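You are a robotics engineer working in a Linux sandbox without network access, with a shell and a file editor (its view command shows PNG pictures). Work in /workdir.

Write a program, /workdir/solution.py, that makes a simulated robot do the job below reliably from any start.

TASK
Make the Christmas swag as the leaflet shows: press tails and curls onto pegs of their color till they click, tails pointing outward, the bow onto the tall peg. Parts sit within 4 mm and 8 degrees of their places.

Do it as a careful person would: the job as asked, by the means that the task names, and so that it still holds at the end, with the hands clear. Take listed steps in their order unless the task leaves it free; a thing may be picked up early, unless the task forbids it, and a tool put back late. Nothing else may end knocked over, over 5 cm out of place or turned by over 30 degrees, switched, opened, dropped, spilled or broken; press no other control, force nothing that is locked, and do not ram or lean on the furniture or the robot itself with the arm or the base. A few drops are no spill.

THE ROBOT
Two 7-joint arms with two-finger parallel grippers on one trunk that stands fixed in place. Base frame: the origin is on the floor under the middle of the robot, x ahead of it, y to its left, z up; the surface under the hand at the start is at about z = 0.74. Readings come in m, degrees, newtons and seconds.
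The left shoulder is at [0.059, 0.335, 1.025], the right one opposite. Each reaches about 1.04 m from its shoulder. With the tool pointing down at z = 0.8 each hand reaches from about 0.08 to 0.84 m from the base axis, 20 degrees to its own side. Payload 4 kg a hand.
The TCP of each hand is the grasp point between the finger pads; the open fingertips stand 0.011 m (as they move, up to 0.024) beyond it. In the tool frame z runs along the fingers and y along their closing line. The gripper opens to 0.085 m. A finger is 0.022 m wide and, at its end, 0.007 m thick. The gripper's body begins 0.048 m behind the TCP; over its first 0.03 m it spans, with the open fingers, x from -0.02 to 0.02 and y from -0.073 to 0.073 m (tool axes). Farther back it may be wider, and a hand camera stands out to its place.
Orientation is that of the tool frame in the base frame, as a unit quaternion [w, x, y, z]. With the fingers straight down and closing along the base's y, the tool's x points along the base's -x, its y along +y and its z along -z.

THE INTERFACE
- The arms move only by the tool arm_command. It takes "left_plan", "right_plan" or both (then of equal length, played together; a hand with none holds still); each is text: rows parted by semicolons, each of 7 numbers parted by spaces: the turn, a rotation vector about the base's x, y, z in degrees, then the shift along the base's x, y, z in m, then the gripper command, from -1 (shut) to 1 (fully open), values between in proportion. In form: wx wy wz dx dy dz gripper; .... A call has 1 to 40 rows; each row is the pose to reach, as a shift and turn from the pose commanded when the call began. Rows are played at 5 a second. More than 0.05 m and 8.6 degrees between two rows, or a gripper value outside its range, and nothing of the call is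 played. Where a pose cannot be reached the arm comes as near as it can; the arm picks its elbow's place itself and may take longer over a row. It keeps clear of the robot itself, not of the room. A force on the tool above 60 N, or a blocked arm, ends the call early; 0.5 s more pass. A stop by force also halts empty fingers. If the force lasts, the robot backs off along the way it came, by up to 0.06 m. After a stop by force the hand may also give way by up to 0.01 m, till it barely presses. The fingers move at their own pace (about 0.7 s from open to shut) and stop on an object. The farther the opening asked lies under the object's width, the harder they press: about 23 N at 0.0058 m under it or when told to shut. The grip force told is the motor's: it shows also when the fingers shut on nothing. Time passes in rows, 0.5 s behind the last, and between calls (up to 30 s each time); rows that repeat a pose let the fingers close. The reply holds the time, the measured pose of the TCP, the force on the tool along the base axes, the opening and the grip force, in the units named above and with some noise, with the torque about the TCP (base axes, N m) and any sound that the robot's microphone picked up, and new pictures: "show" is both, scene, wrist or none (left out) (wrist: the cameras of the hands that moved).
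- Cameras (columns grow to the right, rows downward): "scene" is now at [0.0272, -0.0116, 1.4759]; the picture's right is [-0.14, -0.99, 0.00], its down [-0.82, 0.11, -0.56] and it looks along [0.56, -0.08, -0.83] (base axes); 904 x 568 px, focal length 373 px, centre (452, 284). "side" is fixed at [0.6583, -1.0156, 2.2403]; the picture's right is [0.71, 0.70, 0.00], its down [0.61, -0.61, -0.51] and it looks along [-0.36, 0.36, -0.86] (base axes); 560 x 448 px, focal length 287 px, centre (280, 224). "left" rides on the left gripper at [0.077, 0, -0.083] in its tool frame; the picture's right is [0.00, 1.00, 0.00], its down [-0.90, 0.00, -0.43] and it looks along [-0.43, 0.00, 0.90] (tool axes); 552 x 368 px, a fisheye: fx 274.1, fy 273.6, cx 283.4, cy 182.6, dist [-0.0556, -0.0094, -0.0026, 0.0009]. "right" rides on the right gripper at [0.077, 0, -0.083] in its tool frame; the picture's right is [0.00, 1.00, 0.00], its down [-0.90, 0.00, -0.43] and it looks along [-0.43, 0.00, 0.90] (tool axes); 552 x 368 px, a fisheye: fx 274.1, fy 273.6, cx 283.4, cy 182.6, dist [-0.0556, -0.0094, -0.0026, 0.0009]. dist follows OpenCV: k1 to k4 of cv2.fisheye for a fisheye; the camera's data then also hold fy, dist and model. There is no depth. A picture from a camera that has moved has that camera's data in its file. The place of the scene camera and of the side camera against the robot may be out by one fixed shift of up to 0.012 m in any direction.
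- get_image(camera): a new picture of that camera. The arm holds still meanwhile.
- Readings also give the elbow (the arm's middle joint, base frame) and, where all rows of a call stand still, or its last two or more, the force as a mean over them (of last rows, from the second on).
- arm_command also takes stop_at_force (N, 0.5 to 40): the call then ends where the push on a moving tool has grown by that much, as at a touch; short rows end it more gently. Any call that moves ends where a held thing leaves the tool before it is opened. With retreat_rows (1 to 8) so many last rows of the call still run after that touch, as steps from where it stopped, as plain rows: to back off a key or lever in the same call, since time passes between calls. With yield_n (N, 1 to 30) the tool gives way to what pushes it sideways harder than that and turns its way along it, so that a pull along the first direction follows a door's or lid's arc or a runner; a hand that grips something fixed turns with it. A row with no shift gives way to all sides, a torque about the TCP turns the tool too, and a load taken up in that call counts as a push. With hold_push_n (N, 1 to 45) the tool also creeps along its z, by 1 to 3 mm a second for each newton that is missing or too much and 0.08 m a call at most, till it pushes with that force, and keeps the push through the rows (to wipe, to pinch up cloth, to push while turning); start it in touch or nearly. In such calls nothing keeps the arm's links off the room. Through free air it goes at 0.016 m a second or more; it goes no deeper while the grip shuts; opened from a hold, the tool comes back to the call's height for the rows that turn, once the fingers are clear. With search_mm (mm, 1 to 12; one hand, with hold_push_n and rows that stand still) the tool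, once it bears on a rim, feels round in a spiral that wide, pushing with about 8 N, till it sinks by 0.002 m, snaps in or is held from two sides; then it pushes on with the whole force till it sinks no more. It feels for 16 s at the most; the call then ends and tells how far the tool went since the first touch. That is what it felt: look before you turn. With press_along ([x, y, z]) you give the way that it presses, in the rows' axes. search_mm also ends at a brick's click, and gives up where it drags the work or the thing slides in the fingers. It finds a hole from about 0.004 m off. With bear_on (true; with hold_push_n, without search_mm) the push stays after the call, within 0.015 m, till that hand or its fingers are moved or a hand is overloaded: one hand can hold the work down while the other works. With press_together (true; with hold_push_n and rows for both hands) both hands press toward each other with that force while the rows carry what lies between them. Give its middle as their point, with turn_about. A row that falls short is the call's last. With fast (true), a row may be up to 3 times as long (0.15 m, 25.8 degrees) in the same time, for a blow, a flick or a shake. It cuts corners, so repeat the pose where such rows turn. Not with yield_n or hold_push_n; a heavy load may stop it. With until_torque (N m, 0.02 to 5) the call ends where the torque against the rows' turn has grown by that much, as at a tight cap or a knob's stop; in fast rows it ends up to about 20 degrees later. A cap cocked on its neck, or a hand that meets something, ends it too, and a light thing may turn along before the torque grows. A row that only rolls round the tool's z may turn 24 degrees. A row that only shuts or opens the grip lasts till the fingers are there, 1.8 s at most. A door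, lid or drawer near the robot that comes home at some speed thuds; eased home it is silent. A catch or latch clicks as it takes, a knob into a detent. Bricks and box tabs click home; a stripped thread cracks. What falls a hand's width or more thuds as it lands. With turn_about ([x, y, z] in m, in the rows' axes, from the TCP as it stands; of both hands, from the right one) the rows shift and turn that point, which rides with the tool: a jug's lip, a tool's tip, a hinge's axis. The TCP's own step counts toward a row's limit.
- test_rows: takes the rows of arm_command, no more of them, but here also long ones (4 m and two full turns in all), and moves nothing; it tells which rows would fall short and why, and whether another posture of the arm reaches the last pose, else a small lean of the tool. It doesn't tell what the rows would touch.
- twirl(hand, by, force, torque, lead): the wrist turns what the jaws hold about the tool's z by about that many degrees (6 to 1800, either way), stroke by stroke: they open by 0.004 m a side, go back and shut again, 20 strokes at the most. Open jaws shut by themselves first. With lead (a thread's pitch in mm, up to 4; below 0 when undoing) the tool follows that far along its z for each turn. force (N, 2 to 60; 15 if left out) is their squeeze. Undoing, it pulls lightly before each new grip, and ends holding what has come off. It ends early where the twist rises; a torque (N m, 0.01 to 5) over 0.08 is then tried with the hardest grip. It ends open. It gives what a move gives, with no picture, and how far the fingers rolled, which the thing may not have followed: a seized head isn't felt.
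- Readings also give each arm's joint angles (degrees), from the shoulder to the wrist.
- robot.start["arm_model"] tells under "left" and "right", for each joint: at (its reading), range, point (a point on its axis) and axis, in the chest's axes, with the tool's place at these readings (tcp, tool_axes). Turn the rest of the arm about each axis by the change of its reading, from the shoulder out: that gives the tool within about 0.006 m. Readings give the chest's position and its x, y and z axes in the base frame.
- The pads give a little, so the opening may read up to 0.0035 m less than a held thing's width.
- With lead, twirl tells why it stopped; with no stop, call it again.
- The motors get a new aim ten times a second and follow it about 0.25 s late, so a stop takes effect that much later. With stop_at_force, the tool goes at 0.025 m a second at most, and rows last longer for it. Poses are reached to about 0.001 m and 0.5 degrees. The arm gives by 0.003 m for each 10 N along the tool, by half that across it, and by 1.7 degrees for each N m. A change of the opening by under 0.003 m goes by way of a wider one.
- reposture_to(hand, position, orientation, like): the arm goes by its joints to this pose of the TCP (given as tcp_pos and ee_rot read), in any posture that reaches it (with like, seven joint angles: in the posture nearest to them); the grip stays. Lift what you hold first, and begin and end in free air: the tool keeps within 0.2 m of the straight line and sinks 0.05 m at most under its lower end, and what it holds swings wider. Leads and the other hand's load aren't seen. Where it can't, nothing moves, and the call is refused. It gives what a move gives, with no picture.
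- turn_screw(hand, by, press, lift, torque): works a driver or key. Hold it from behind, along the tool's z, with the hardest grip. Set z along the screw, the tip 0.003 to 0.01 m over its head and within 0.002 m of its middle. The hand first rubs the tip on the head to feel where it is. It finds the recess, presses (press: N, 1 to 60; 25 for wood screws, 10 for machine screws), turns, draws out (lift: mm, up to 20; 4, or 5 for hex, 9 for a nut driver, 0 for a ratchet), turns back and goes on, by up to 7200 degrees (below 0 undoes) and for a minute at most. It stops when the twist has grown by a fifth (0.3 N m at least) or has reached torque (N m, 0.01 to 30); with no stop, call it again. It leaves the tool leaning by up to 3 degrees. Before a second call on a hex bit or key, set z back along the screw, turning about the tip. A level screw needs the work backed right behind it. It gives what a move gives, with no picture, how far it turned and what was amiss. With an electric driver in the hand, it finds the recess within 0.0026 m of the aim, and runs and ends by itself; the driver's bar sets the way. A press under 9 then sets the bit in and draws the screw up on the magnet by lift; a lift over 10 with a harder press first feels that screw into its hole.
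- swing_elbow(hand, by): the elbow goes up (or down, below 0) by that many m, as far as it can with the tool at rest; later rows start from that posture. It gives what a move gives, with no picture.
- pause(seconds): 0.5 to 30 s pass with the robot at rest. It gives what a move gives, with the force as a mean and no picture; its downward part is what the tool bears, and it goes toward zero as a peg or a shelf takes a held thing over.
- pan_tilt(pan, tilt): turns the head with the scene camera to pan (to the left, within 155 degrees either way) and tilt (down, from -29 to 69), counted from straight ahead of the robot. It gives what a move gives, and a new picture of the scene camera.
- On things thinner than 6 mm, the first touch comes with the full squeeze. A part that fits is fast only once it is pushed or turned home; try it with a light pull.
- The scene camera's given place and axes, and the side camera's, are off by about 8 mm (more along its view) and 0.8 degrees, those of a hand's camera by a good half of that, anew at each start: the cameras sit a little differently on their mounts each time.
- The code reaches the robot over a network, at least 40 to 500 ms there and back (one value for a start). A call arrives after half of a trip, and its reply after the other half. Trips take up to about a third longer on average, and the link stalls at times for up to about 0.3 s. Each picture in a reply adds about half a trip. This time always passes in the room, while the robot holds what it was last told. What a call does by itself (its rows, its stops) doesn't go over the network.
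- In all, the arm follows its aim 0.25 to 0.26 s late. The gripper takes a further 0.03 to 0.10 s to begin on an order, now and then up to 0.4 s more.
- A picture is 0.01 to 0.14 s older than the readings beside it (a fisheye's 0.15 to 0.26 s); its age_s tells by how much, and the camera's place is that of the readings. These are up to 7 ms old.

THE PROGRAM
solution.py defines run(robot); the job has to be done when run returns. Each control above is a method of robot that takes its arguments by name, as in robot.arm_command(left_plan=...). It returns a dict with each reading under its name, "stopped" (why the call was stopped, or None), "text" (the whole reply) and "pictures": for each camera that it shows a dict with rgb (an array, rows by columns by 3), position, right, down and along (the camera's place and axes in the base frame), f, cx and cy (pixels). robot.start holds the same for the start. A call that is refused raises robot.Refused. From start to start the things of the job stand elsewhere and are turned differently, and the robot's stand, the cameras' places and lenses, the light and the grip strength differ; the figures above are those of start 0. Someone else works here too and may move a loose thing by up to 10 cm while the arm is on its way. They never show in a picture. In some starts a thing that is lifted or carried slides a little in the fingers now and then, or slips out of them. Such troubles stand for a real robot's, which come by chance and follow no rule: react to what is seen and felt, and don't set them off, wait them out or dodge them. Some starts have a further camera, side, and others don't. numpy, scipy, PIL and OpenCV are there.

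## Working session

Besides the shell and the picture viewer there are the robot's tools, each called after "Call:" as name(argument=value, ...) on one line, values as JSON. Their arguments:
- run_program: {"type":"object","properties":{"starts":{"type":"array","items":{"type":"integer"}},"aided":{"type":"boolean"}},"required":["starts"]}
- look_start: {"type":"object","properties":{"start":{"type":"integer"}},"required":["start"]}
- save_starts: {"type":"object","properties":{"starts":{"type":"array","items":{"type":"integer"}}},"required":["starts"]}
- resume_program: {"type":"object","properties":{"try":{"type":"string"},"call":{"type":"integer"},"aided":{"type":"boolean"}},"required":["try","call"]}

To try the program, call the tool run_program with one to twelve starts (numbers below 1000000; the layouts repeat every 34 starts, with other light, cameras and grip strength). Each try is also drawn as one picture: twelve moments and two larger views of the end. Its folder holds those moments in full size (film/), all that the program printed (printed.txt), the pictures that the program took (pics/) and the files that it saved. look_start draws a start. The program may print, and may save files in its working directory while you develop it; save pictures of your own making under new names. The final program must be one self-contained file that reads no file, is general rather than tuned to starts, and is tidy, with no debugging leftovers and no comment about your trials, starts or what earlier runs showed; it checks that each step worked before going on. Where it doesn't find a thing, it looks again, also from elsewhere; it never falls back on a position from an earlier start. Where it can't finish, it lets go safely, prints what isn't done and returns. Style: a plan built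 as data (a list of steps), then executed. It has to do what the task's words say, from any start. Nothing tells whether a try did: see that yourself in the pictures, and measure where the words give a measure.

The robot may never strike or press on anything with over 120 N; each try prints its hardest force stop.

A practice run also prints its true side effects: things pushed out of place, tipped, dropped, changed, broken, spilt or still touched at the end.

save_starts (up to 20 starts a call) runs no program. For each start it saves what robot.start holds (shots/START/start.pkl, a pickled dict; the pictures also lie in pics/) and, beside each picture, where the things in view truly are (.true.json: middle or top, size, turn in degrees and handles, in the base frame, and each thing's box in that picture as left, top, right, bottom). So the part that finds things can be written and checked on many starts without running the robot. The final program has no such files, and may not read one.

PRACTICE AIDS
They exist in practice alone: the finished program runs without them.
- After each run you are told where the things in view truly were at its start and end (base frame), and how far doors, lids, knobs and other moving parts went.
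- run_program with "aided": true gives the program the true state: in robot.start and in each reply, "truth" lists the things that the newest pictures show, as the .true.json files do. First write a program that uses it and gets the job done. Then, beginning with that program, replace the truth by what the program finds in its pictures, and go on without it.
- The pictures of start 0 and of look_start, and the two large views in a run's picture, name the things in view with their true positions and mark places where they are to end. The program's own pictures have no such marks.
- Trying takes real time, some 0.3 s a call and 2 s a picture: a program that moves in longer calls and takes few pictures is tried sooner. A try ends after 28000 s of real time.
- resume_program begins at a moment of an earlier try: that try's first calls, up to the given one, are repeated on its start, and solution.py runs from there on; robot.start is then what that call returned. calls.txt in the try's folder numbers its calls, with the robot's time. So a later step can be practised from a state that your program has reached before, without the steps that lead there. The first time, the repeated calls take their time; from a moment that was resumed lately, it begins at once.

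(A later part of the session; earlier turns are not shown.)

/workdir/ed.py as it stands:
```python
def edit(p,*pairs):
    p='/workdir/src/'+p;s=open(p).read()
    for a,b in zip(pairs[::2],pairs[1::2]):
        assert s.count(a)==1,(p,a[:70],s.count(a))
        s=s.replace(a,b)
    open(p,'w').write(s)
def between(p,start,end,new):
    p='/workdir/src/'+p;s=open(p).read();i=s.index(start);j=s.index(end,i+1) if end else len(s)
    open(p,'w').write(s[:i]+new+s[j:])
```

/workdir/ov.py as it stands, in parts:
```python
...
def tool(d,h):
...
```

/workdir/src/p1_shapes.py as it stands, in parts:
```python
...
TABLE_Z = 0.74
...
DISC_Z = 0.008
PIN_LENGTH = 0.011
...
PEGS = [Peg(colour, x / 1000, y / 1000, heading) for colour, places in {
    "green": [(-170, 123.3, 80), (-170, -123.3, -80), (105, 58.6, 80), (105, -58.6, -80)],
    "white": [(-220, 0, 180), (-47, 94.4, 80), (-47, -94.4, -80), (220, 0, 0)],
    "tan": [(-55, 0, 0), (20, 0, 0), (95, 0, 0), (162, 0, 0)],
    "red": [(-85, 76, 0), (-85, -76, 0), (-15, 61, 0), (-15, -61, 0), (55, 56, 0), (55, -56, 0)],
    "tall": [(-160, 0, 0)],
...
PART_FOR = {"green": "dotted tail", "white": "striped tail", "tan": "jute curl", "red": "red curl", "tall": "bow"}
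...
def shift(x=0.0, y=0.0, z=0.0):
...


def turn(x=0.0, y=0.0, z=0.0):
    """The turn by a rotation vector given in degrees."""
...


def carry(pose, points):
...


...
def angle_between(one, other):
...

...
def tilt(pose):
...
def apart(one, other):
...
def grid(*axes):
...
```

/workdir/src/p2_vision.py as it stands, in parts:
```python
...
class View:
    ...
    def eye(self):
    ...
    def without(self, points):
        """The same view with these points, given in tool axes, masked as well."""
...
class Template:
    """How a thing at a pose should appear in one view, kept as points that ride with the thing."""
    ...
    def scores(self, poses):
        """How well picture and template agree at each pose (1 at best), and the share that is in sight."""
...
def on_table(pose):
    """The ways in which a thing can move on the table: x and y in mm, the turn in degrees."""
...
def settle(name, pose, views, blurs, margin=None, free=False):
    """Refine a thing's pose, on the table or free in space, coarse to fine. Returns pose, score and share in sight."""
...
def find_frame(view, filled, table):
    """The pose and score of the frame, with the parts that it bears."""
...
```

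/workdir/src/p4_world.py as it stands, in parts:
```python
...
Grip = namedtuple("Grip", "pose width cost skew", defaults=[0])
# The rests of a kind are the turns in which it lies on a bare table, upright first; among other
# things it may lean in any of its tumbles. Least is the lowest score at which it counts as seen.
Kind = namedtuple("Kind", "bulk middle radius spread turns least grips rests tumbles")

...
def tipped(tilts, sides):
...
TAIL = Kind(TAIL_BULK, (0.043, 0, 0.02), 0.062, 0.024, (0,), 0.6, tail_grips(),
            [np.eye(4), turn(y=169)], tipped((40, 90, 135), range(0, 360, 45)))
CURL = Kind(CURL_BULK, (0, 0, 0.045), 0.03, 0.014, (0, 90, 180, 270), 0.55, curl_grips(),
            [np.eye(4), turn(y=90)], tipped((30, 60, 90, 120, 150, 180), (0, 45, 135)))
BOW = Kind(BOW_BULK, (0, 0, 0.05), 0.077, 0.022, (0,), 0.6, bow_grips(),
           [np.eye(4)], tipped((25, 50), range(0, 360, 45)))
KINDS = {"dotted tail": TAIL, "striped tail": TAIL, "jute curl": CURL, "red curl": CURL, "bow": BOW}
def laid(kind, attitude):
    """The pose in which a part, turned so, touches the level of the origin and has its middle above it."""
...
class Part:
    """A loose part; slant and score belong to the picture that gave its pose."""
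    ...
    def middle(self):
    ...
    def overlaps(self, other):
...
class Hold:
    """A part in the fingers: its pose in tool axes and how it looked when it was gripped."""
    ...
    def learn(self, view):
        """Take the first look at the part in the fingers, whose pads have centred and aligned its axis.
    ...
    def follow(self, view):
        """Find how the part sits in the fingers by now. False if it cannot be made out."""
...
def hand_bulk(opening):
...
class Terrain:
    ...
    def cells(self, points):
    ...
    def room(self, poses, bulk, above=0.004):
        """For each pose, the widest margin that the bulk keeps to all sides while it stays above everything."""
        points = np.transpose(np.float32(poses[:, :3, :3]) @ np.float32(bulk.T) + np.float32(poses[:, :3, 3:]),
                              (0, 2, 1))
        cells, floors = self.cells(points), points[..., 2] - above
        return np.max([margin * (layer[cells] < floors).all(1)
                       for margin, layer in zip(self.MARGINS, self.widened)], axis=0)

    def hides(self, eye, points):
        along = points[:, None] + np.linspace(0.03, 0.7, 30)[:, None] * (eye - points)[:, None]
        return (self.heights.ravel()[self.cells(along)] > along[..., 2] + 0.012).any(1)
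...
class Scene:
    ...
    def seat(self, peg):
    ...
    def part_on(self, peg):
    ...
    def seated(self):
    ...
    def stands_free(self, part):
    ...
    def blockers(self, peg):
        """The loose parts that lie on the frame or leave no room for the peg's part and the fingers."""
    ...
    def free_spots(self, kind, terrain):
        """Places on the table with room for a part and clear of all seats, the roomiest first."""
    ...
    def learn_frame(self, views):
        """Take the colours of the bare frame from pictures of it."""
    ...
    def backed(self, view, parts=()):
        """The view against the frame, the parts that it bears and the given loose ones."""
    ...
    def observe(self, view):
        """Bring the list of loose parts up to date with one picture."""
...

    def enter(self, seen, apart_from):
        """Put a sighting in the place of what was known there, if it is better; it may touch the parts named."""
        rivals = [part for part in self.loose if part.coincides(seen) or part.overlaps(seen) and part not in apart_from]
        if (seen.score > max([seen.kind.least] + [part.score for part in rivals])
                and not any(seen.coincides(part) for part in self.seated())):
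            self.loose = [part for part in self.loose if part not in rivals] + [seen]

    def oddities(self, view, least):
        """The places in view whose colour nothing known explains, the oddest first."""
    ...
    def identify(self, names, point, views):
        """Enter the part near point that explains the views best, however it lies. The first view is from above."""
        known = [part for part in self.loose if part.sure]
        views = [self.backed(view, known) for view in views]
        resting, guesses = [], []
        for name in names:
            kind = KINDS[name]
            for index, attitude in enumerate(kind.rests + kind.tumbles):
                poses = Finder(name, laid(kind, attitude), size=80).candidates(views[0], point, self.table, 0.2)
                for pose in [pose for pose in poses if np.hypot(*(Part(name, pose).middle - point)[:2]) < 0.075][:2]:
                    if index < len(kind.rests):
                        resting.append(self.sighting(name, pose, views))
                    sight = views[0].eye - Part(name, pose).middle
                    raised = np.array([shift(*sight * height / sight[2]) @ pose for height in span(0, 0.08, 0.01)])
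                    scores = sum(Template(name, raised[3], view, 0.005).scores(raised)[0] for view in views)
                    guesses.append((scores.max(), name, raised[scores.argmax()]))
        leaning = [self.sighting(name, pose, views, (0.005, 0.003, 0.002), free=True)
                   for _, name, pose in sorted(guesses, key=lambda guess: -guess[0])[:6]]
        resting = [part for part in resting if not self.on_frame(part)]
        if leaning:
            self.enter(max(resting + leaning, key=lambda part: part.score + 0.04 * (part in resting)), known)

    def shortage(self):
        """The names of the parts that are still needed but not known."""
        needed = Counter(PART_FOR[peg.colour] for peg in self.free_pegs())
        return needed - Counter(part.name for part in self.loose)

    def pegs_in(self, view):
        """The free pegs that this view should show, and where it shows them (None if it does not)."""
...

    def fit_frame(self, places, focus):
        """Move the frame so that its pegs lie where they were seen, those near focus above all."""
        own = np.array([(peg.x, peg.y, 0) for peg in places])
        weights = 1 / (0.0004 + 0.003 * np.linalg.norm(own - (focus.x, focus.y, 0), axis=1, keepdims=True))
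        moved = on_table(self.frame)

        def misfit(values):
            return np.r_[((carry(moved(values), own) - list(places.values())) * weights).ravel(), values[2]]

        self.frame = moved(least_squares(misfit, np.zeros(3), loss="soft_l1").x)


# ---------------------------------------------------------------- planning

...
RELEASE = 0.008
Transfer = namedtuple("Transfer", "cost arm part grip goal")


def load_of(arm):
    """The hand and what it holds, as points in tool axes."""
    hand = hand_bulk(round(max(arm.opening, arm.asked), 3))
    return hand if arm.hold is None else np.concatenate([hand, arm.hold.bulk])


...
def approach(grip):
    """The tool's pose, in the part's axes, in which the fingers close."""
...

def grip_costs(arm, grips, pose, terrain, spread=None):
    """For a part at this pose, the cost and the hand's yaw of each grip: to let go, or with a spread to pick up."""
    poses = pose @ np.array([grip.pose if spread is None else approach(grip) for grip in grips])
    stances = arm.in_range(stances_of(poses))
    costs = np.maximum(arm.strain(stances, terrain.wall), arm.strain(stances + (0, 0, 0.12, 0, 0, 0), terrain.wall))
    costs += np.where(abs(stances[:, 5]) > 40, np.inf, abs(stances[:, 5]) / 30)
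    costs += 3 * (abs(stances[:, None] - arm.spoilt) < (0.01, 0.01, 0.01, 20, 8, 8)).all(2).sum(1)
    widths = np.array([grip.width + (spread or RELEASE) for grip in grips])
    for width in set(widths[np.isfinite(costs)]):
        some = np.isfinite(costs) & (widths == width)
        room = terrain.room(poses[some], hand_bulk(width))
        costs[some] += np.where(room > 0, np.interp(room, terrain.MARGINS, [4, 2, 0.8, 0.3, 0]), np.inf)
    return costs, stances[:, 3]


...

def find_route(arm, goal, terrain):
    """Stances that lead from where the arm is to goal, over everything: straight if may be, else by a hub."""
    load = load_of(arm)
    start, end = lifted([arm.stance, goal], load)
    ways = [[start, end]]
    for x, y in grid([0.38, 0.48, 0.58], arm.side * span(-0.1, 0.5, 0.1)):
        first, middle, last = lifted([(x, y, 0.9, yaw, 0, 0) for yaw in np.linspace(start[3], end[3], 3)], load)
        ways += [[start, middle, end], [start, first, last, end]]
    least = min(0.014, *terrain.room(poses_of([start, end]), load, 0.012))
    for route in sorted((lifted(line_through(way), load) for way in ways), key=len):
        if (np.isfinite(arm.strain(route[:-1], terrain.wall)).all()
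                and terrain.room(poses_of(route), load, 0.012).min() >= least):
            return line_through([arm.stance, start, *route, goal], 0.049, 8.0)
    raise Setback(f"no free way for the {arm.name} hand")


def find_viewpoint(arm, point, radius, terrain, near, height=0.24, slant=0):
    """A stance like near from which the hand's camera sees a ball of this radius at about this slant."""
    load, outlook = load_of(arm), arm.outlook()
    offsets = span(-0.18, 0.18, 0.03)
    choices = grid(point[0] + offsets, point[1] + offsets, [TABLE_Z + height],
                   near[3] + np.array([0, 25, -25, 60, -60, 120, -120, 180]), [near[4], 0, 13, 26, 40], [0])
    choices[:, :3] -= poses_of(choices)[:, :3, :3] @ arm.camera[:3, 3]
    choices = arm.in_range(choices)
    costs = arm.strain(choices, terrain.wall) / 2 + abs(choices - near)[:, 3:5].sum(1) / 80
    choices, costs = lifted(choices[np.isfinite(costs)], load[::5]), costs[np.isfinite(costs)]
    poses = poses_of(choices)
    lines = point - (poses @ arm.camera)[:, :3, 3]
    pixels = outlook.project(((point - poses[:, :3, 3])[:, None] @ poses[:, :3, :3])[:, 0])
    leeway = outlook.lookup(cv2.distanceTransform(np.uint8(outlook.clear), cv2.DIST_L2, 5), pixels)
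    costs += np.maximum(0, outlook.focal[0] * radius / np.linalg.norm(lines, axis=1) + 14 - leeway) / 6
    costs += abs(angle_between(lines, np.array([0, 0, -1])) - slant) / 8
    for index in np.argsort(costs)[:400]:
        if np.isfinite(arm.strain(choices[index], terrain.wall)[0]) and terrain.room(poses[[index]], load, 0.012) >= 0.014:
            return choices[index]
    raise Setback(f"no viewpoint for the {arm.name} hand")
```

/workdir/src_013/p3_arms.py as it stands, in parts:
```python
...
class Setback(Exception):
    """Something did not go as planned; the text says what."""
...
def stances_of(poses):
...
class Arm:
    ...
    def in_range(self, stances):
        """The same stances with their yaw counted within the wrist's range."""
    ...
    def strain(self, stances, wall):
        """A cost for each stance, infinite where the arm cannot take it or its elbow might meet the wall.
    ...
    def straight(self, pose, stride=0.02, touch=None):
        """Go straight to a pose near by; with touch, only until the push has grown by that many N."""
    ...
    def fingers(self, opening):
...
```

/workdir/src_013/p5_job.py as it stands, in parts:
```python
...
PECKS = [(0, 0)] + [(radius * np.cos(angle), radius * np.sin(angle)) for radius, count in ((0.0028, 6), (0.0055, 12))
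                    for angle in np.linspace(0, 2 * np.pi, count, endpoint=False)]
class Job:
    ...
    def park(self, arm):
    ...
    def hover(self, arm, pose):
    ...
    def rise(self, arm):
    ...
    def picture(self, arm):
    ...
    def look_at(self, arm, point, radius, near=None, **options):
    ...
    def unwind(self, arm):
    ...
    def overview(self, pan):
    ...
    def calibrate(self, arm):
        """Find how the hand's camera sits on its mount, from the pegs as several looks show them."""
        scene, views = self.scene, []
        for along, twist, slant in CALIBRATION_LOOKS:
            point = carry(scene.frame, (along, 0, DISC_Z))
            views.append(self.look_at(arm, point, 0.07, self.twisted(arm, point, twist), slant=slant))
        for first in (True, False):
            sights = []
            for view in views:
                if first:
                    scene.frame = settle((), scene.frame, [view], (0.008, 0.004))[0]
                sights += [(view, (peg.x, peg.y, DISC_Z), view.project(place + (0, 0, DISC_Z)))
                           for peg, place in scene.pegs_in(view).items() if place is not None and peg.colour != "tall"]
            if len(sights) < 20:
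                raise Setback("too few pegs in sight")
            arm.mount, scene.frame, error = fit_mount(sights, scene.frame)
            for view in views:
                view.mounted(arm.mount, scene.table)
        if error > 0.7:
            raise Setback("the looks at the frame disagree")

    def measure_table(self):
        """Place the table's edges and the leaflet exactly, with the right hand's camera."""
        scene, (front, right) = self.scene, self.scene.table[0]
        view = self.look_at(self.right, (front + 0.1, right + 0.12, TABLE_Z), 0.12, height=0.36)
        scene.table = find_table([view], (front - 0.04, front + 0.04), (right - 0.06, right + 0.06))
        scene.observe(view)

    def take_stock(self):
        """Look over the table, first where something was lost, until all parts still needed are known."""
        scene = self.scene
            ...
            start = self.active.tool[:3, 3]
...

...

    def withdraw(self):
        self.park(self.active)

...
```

View /workdir/v/a.png

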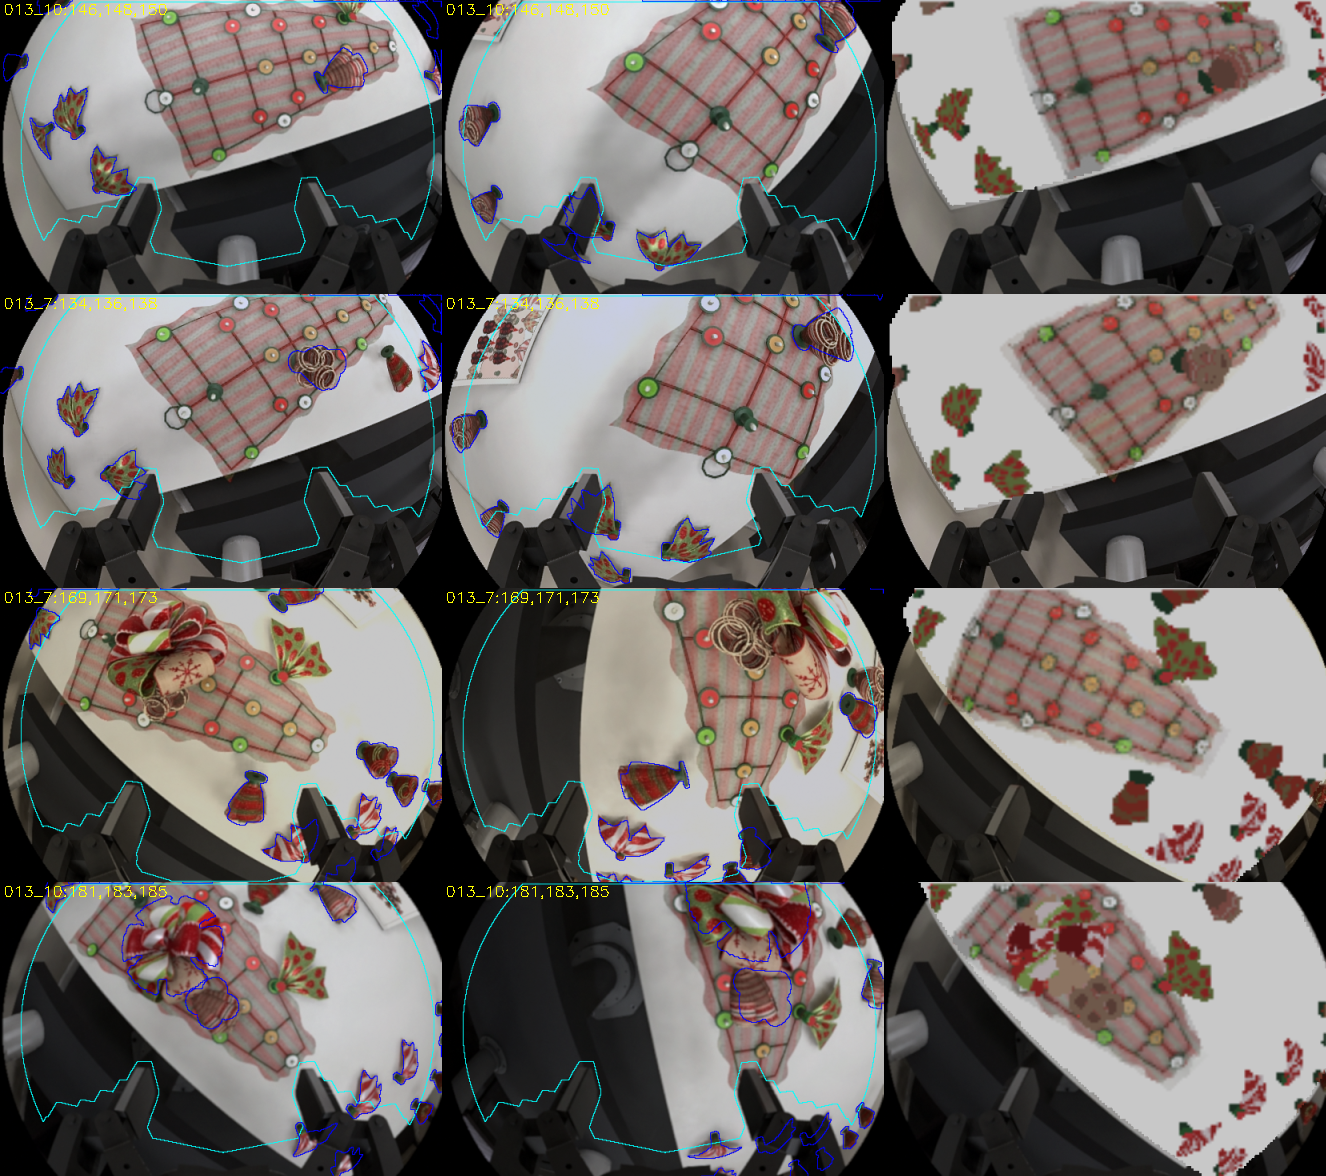

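```bash
cd /workdir && python3 - <<'E'
from ed import *
edit('p4_world.py',
'''# The rests of a kind are the turns in which it lies on a bare table, upright first; among other
# things it may lean in any of its tumbles. Least is the lowest score at which it counts as seen.
Kind = namedtuple("Kind", "bulk middle radius spread turns least grips rests tumbles")''',
'''Kind = namedtuple("Kind", [
    "bulk", "middle", "radius",
    "spread",    # how much wider than the part the fingers open
    "turns",     # the turns about its axis with which it may sit on a peg
    "least",     # the lowest score at which it counts as seen
    "grips",
    "rests",     # the attitudes in which it lies on a bare table, upright first
    "tumbles",   # attitudes in which it may lean on other things
    "rightings"  # tilts from which it falls upright when it is let go
])''',
'''[np.eye(4), turn(y=169)], tipped((40, 90, 135), range(0, 360, 45)))''','''[np.eye(4), turn(y=169)], tipped((40, 90, 135), range(0, 360, 45)), (0, 40, 50, 58))''',
'''tipped((30, 60, 90, 120, 150, 180), (0, 45, 135)))''','''tipped((30, 60, 90, 120, 150, 180), (0, 45, 135)), (0,))''',
'''tipped((25, 50), range(0, 360, 45)))''','''tipped((25, 50), range(0, 360, 45)), (0,))''',
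'''    def enter(self, seen, apart_from):''','''    def enter(self, seen, apart_from, allowance=0.0):''',
'''max([seen.kind.least] + [part''','''max([seen.kind.least - allowance] + [part''',
'''0.04 * (part in resting)), known)''','''0.04 * (part in resting)), known, 0.1)''',
'''        cells, floors = self.cells(points), points[..., 2] - above
        return np.max([margin * (layer[cells] < floors).all(1)
                       for margin, layer in zip(self.MARGINS, self.widened)], axis=0)''',
'''        cells, floors = self.cells(points), points[..., 2] - above
        close = np.nonzero(self.widened[-1][cells] >= floors)
        room = np.full(len(poses), self.MARGINS[-1])
        for narrower, layer in zip([*self.MARGINS[-2::-1], 0], self.widened[::-1]):
            room[close[0][layer[cells[close]] >= floors[close]]] = narrower
        return room''',
'''    def shortage(self):''','''    def named(self, name):
        return [part for part in self.loose if part.name == name]

    def shortage(self):''')
between('p4_world.py','    def fit_frame(self, places, focus):','# ---------------------------------------------------------------- planning','''    def follow_frame(self, view, focus):
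        """Fit the frame to the free pegs in view, those near the focus peg (if any) above all.

        True if the pegs are about where they were, False if not, None if too few are in view to tell.
        """
        places = self.pegs_in(view)
        if focus not in places and len(places) < (2 if focus else 3):
            return None
        seen = {peg: place for peg, place in places.items() if place is not None}
        if len(seen) <= 0.5 * len(places):
            return False
        own = np.array([(peg.x, peg.y, 0) for peg in seen])
        away = np.linalg.norm(own - (focus.x, focus.y, 0), axis=1, keepdims=True) if focus else 0.2
        moved = on_table(self.frame)

        def misfit(values):
            return np.r_[((carry(moved(values), own) - list(seen.values())) / (0.0004 + 0.003 * away)).ravel(), values[2]]

        self.frame = moved(least_squares(misfit, np.zeros(3), loss="soft_l1").x)
        return True


''')
between('p4_world.py','def grip_costs(','def find_route','''class Access:
    """What it costs an arm to take each of the grips on a part at one pose: to let go, or with a spread to pick up.

    The room round the hand is costly to check, so it is added to a grip's cost only on demand.
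    """

    def __init__(self, arm, grips, pose, terrain, spread=None, surcharge=0.0):
        self.arm, self.grips, self.pose, self.terrain = arm, grips, pose, terrain
        self.hands = pose @ np.array([approach(grip) if spread and grip.skew else grip.pose for grip in grips])
        self.widths = np.array([grip.width + (spread or RELEASE) for grip in grips])
        stances = arm.in_range(stances_of(self.hands))
        self.yaws, self.checked = stances[:, 3], np.zeros(len(grips), bool)
        self.costs = (surcharge + np.maximum(*(arm.strain(stances + (0, 0, z, 0, 0, 0), terrain.wall) for z in (0, 0.12)))
                      + np.where(abs(stances[:, 5]) > 40, np.inf, abs(stances[:, 5]) / 30)
                      + 3 * (abs(stances[:, None] - arm.spoilt) < (0.01, 0.01, 0.01, 20, 8, 8)).all(2).sum(1))
        if spread:
            self.costs += [grip.cost for grip in grips]

    def check(self, indices):
        indices = indices[~self.checked[indices] & np.isfinite(self.costs[indices])]
        for width in set(self.widths[indices]):
            some = indices[self.widths[indices] == width]
            room = self.terrain.room(self.hands[some], hand_bulk(width))
            self.costs[some] += np.where(room > 0, np.interp(room, self.terrain.MARGINS, [4, 2, 0.8, 0.3, 0]), np.inf)
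        self.checked[indices] = True
        return self


def best_transfer(picks, goals):
    """The cheapest way in which one arm, with one grip, serves one of the picks and one of the goals."""
    best = NO_TRANSFER
    for pick in picks:
        for goal in [goal for goal in goals if goal.arm is pick.arm]:
            while True:
                totals = pick.costs + goal.costs + abs(pick.yaws - goal.yaws) / 400
                order = np.argsort(totals)[:12]
                order = order[totals[order] < best.cost]
                if not len(order):
                    break
                if pick.checked[order[0]] and goal.checked[order[0]]:
                    best = Transfer(totals[order[0]], pick.arm, pick.grips[order[0]], goal.pose)
                    break
                pick.check(order)
                goal.check(order)
    return best


''')
edit('p4_world.py','''Transfer = namedtuple("Transfer", "cost arm part grip goal")
''','''Transfer = namedtuple("Transfer", "cost arm grip goal")
NO_TRANSFER = Transfer(np.inf, None, None, None)
''','''def find_viewpoint(arm, point, radius, terrain, near, height=0.24, slant=0):
    """A stance like near from which the hand's camera sees a ball of this radius at about this slant."""''',
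'''def find_viewpoint(arm, point, radius, terrain, near, height=0.24, slant=0, bearing=None):
    """A stance like near from which the hand's camera sees a ball of this radius at about this slant and bearing."""''',
'''    costs += abs(angle_between(lines, np.array([0, 0, -1])) - slant) / 8
''','''    if bearing is None:
        costs += abs(angle_between(lines, np.array([0, 0, -1])) - slant) / 8
    else:
        costs += angle_between(lines, -(turn(z=bearing) @ turn(y=slant))[:3, 2]) / 6
''')
# ---- job
edit('p5_job.py','''        if error > 0.7:
            raise Setback("the looks at the frame disagree")
''','''        if error > 0.7:
            raise Setback("the looks at the frame disagree")
        scene.learn_frame(views)
''','''        """Place the table's edges and the leaflet exactly, with the right hand's camera."""''','''        """Place the table's edges exactly, with the right hand's camera."""''',
'''(right - 0.06, right + 0.06))
        scene.observe(view)
''','''(right - 0.06, right + 0.06))
        scene.observe(view)
''')
between('p5_job.py','    def take_stock(self):','    def withdraw(self):','''    # Keeping track of the frame and the loose parts.

    def check_frame(self, arm, view, focus=None):
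        """Follow the frame in a picture. True if it is there, False if not, None if the picture cannot tell."""
        scene, before = self.scene, self.scene.frame
        view = view.without(arm.hold.bulk) if arm.hold else view
        found = scene.follow_frame(view, focus)
        if found is False:
            scene.frame = settle(scene.filled, before, [view], (0.012, 0.008, 0.004))[0]
            found = bool(scene.follow_frame(view, focus))
            scene.frame = scene.frame if found else before
        return found

    def seek_frame(self):
        """Find the frame anew with the head's camera, in case it has been moved."""
        scene = self.scene
        self.park(self.active)
        frame, score = find_frame(self.overview(0), scene.filled, scene.table)
        if score > 0.4 and max(apart(frame @ shift(x), scene.frame @ shift(x)) for x in (-0.2, 0.2)) > 0.025:
            scene.frame = frame
            scene.loose = [part for part in scene.loose if not any(part.overlaps(other) for other in scene.seated())]

    def sight_peg(self, arm, peg):
        """Go and look at a free peg, and seek the frame if the peg is not where it was."""
        scene, before, near = self.scene, self.scene.seat(peg), arm.stance
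        for slant in (0, 15, 25):
            view = self.look_at(arm, carry(scene.frame, (peg.x, peg.y, DISC_Z)), 0.02, near, slant=slant)
            if self.check_frame(arm, view, peg):
                if apart(before, scene.seat(peg)) > 0.015:
                    raise Setback("the frame has been moved")
                return
            self.seek_frame()
        self.lost_at = before[:3, 3]
        raise Setback(f"the {peg.colour} peg is not to be seen")

    def digest(self, arm, view):
        if self.check_frame(arm, view) is False:
            self.seek_frame()
        self.scene.observe(view)

    def identify(self, arm, names, point):
        """Look at a place from above and from three sides to find which part lies there, and how."""
        views = [self.look_at(arm, point, 0.07, height=0.27)]
        self.check_frame(arm, views[0])
        views += [self.look_at(arm, point, 0.07, arm.stance, slant=22, bearing=bearing) for bearing in (60, 180, 300)]
        self.scene.identify(names, point, views)

    def arm_for(self, point):
        return self.active if point[1] * self.active.side > -0.1 else self.other(self.active)

    def search(self, point, height, oddity):
        """Look down on a place, and more closely at what is odder there than given, while parts are missing."""
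        scene, arm = self.scene, self.arm_for(point)
        view = self.look_at(arm, (*point[:2], TABLE_Z), 0.12, height=height)
        self.digest(arm, view)
        for place in scene.oddities(view, oddity)[:2]:
            if scene.shortage():
                self.identify(arm, list(scene.shortage()), place)

    def take_stock(self):
        """Look over the table, first where something was lost, until all parts still needed are known."""
        scene = self.scene
        if self.lost_at is not None:
            place, self.lost_at = self.lost_at, None
            self.search(place, 0.34, 0.08)
        for columns, height, oddity in ((6, 0.34, np.inf), (7, 0.27, 0.12)):
            points = list(grid(np.linspace(*scene.table[:, 0] + (0.13, -0.13), 3),
                               np.linspace(*scene.table[:, 1] + (0.12, -0.12), columns)))
            point = self.active.tool[:2, 3]
            while points and scene.shortage():
                point = points.pop(np.argmin([np.linalg.norm(other - point) + 0.3 * (self.arm_for(other) is not self.active)
                                              for other in points]))
                self.search(point, height, oddity)

    def examine(self, part, transfer):
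        """Look at a part afresh, with the hand that will probably fetch it. Returns it as now seen."""
        scene, arm, radius = self.scene, transfer.arm or self.arm_for(part.middle), part.kind.radius
        near = arm.in_range(stances_of(part.pose @ transfer.grip.pose))[0] if transfer.arm else None
        view = self.look_at(arm, part.middle, radius, near, height=max(0.24, 4 * radius))
        scene.loose.remove(part)
        self.digest(arm, view)
        seen = scene.successor(part)
        if seen and scene.stands_free(seen):
            view = scene.backed(view, [other for other in scene.loose if other is not seen])
            if seen.kind is CURL:
                turns = [seen.pose @ turn(z=angle) for angle in range(0, 180, 15)]
                seen.pose = max(turns, key=lambda pose: Template(seen.name, pose, view, 0.003).scores(pose[None])[0][0])
            seen.pose = settle(seen.name, seen.pose, [view], (0.002, 0.0012))[0]
        elif seen or scene.shortage()[part.name]:
            scene.loose = [other for other in scene.loose if other is not seen]
            self.identify(arm, [part.name], (seen or part).middle)
            seen = scene.successor(seen or part)
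        if not seen:
            self.lost_at = part.middle
            raise Setback(f"the {part.name} is no longer where it was")
        return seen

    # Choosing what to do.

    def picks(self, part, terrain):
        return [Access(arm, part.kind.grips, part.pose, terrain, part.kind.spread, 0.5 * (arm is not self.active))
                for arm in self.arms]

    def seats(self, peg):
        """The ways in which the arms can hold a part as it sits on the peg."""
        kind, terrain = self.scene.part_on(peg).kind, self.scene.terrain(peg)
        skewed = np.where([grip.skew for grip in kind.grips], np.inf, 0)
        return [Access(arm, kind.grips, self.scene.seat(peg) @ turn(z=angle), terrain, surcharge=skewed)
                for arm in self.arms for angle in kind.turns]

    def stopover(self, part, terrain, spots, rest, onward):
        """The best transfer of a part to lie in this rest at one of the spots. Onward prices the way on from there."""
        kind, picks, best = part.kind, self.picks(part, terrain), NO_TRANSFER
        usable = [pick.arm for pick in picks if np.isfinite(pick.check(np.arange(len(kind.grips))).costs).any()]
        tilts = kind.rightings if tilt(part.pose) - tilt(rest) > 60 else (0,)
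        releases = {angle: laid(kind, turn(y=angle) @ rest) for angle in tilts}
        for place in [spot @ turn(z=angle) for spot in spots for angle in range(0, 360, 45)]:
            first = best_transfer(picks, [Access(arm, kind.grips, place @ pose, terrain, surcharge=4 + angle / 12)
                                          for arm in usable for angle, pose in releases.items()])
            if first.cost < best.cost:
                total = first.cost + onward(Part(part.name, place @ releases[0]))
                best = first._replace(cost=total) if total < best.cost else best
            if best.cost < 9:
                break
        return best

    def choose(self, part, peg):
        """The next transfer of a part, and whether it leads to the peg.

        A part that cannot go there at once is put upright on a free spot; one that cannot be put upright
        from where it lies is first laid somewhere better.
        """
        scene, kind = self.scene, part.kind
        terrain, seats = scene.terrain(part), self.seats(peg)
        spots = scene.free_spots(kind, terrain)

        def to_peg(part):
            return best_transfer(self.picks(part, terrain), seats)

        def upright(part, spots):
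            return self.stopover(part, terrain, spots, kind.rests[0], lambda there: min(to_peg(there).cost, 12))

        ready = scene.stands_free(part) and part not in scene.blockers(peg) and part.name == PART_FOR[peg.colour]
        best = direct = to_peg(part) if ready else NO_TRANSFER
        if best.cost > 8:
            best = min(best, upright(part, spots), key=cost_of)
        for rest in kind.rests[1:] if best.cost > 28 else ():
            best = min(best, self.stopover(part, terrain, spots[:8], rest,
                                           lambda there: upright(there, [shift(*there.middle[:2], TABLE_Z)]).cost),
                       key=cost_of)
        if best is NO_TRANSFER:
            raise Setback(f"no way to fetch the {part.name}")
        return best, best is direct

    def next_part(self, peg):
        """The part to handle next for this peg, with its likely transfer: what is in the way, else the easiest."""
        scene, name = self.scene, PART_FOR[peg.colour]
        if self.lost_at is not None or not scene.named(name):
            self.take_stock()
        if scene.blockers(peg):
            return max(scene.blockers(peg), key=lambda part: part.middle[2]), NO_TRANSFER
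        if not scene.named(name):
            raise Setback(f"no {name} is to be found")
        seats = self.seats(peg)
        options = [(part, best_transfer(self.picks(part, scene.terrain(part)), seats) if tilt(part.pose) < 20
                    else NO_TRANSFER) for part in scene.named(name)]
        return min(options, key=lambda option: option[1].cost)

    # Handling a part.

    def pick_up(self, part, transfer):
        scene, arm, grip = self.scene, transfer.arm, transfer.grip
        arm.asked = grip.width + part.kind.spread
        goal = part.pose @ approach(grip)
        self.hover(arm, goal)
        arm.straight(shift(z=0.04) @ goal)
        pose, score, share = settle(part.name, part.pose, [scene.backed(self.picture(arm))], (0.002,))
        if share > 0.5 and (score < 0.25 or scene.stands_free(part) and (score < 0.4 or apart(pose, part.pose) > 0.007)):
            raise Setback(f"the {part.name} has been moved")
        arm.spoilt = np.vstack([arm.spoilt, arm.in_range(stances_of(goal))])
        if not arm.straight(goal, 0.005, touch=6):
            raise Setback(f"the fingers met something by the {part.name}")
        arm.fingers(0)
        if abs(arm.opening - grip.width) > 0.004 + abs(grip.skew) / 3000:
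            raise Setback(f"the fingers did not close on the {part.name} as they should")
        view = self.picture(arm)
        scene.loose.remove(part)
        arm.spoilt = arm.spoilt[:-1]
        arm.hold = Hold(part.name, np.linalg.inv(view.tool) @ part.pose, arm.opening)
        arm.hold.learn(view)
        arm.straight(shift(z=0.02) @ arm.tool, 0.01)

    def let_go(self, arm):
        hold, arm.hold = arm.hold, None
        arm.fingers(hold.width + RELEASE)
        arm.straight(shift(z=0.035) @ arm.tool, 0.01)

    def set_down(self, arm, goal):
        hold = arm.hold
        self.hover(arm, goal @ np.linalg.inv(hold.pose))
        hold.follow(self.picture(arm))
        goal = goal @ np.linalg.inv(hold.pose)
        arm.straight(shift(z=0.025) @ goal)
        arm.straight(shift(z=-0.012) @ goal, 0.002, touch=2.5)
        self.scene.loose.append(Part(hold.name, arm.tool @ hold.pose))
        self.let_go(arm)

    def press_on(self, arm, peg, seat):
        """Press the held part onto the peg, feeling round for the pin, until it clicks."""
        scene, hold = self.scene, arm.hold
        place, gripped = np.linalg.inv(scene.frame) @ seat, hold.pose

        def goal():
            return scene.frame @ place @ np.linalg.inv(hold.pose)

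        def look():
            view = self.picture(arm)
            if not hold.follow(view) or angle_between(hold.pose[:3, 2], gripped[:3, 2]) > 18:
                raise Setback(f"the {hold.name} sits badly in the fingers")
            return self.check_frame(arm, view, peg)

        self.hover(arm, goal())
        if not look():
            self.sight_peg(arm, peg)
            self.hover(arm, goal())
        if not arm.straight(shift(z=PIN_LENGTH + 0.02) @ goal(), 0.005, touch=5):
            self.lost_at = seat[:3, 3]
            raise Setback(f"the {hold.name} met something above its peg")
        arm.heard = ""
        try:
            for dx, dy in PECKS:
                look()
                aim = shift(dx, dy) @ goal()
                arm.straight(shift(z=PIN_LENGTH + 0.005) @ aim, 0.005, touch=6)
                arm.straight(shift(z=-0.005) @ aim, 0.002, touch=5)
                if "snap" not in arm.heard and arm.tool[2, 3] < aim[2, 3] + 0.6 * PIN_LENGTH:
                    arm.straight(shift(z=-0.008) @ arm.tool, 0.002, touch=15)
                if "snap" in arm.heard:
                    return
                arm.straight(shift(z=max(0.0, aim[2, 3] + PIN_LENGTH - arm.tool[2, 3]) + 0.006) @ arm.tool, 0.006)
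        finally:
            if "snap" in arm.heard:
                scene.filled += (peg,)
                if arm.hold:
                    self.let_go(arm)
        self.lost_at = seat[:3, 3]
        raise Setback(f"the {hold.name} did not click")

    def mount(self, peg):
        """Handle one part after another until one has clicked onto the peg."""
        scene = self.scene
        for _ in range(8):
            if peg in scene.filled:
                return
            part = self.examine(*self.next_part(peg))
            own_peg = next((other for other in [peg] + PEGS
                            if PART_FOR[other.colour] == part.name and other not in scene.filled), None)
            transfer, direct = self.choose(part, own_peg or peg)
            self.pick_up(part, transfer)
            if direct and own_peg is peg:
                self.press_on(transfer.arm, peg, transfer.goal)
            else:
                self.set_down(transfer.arm, transfer.goal)
        if peg not in scene.filled:
            raise Setback("no part comes to a place from which it can be mounted")

    def regroup(self):
        """After a setback: get the hand out from between the parts, and put down what it holds."""
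        arm = self.active
        if arm.hold is None and arm.asked == 0:
            self.lost_at = arm.tool[:3, 3]
            arm.fingers(arm.opening + 0.012)
        try:
            self.rise(arm)
        except Setback:
            arm.unwind()
        if arm.hold:
            kind, terrain = KINDS[arm.hold.name], self.scene.terrain()
            held = [Grip(np.linalg.inv(arm.hold.pose), arm.hold.width, 0)]
            releases = [laid(kind, rest) for rest in kind.rests + tipped(kind.rightings[1:], [0])]
            goals = [Access(arm, held, spot @ turn(z=angle) @ release, terrain,
                            surcharge=3 * apart(spot, arm.tool) + tilt(release) / 12).check(np.arange(1))
                     for spot in self.scene.free_spots(kind, terrain) for angle in range(0, 360, 45) for release in releases]
            self.set_down(arm, min(goals, key=lambda goal: goal.costs[0]).pose)

''')
edit('p4_world.py','''    def shortage(self):''','''    def successor(self, part):
        """The loose part of the same name that is now where this one was, or None."""
        near = [other for other in self.named(part.name) if apart(shift(*other.middle), shift(*part.middle)) < 0.05]
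        return min(near, key=lambda other: np.linalg.norm(other.middle - part.middle), default=None)

    def shortage(self):''','''def load_of(arm):''','''def cost_of(transfer):
    return transfer.cost


def load_of(arm):''')
E
cat t11.py | head -40
```

```text
# offline feasibility of the planner on all layouts (true poses)
from t3 import *
import json
S=pickle.load(open('scenes2.pkl','rb'))
class R: pass
for s in map(int,sys.argv[1:]) if sys.argv[1:] else range(34):
    r=R();r.start=pickle.load(open(f'shots/{s}/start.pkl','rb'));job=Job(r)
    job.scene=sc=Scene.__new__(Scene);sc.table,sc.leaflet,sc.frame,ls=S[s];sc.leaflet=sc.leaflet if ls>0.44 else shift(sc.table[1,0]-0.2,sc.table[:,1].mean()+0.04,TABLE_Z);sc.filled=();sc.loose=[]
    for f in os.listdir(f'shots/{s}/pics'):
        if f.endswith('true.json'):
            T=json.load(open(f'shots/{s}/pics/'+f));T=T if isinstance(T,list) else T['things']
            for t in T:
                if 'frame' in t['name']: sc.frame=truepose(t);sc.frame[2,3]=TABLE_Z;continue
                q=Part([NAMES[k] for k in NAMES if k in t['name']][0],truepose(t));q.pose[2,3]=TABLE_Z
                if not any(apart(q.pose,o.pose)<0.01 for o in sc.loose): sc.loose.append(q)
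    sc.loose.append(Part('bow',shift(sc.table[1,0]-0.1,sc.table[0,1]+0.3,TABLE_Z)@turn(z=s*47)))
    if any(sc.loose[-1].overlaps(o) for o in sc.loose[:-1]): sc.loose=[o for o in sc.loose[:-1] if not o.overlaps(sc.loose[-1])]+sc.loose[-1:]
    out=[];t0=time.time()
    for peg in PEGS[:12]:
        for it in range(3):
            parts=[p for p in sc.loose if p.name==PART_FOR[peg.colour]]
            if not parts: out.append('-');break
            try: tr,direct=job.choose(parts,peg)
            except Setback as e: out.append('FAIL');break
            st=stances_of(tr.goal@tr.grip.pose)[0]
            out.append('%s%.0f%s%s'%(tr.arm.name[0],tr.cost,'(%d)'%round(st[4]) if abs(st[4])>1 else '','' if direct else 'S%d>'%tr.grip.skew));job.active=tr.arm
            if direct: sc.loose.remove(tr.part);break
            tr.part.pose=tr.goal
        sc.filled+=(peg,)
    print(s,' '.join(out),round(time.time()-t0),flush=True)
```

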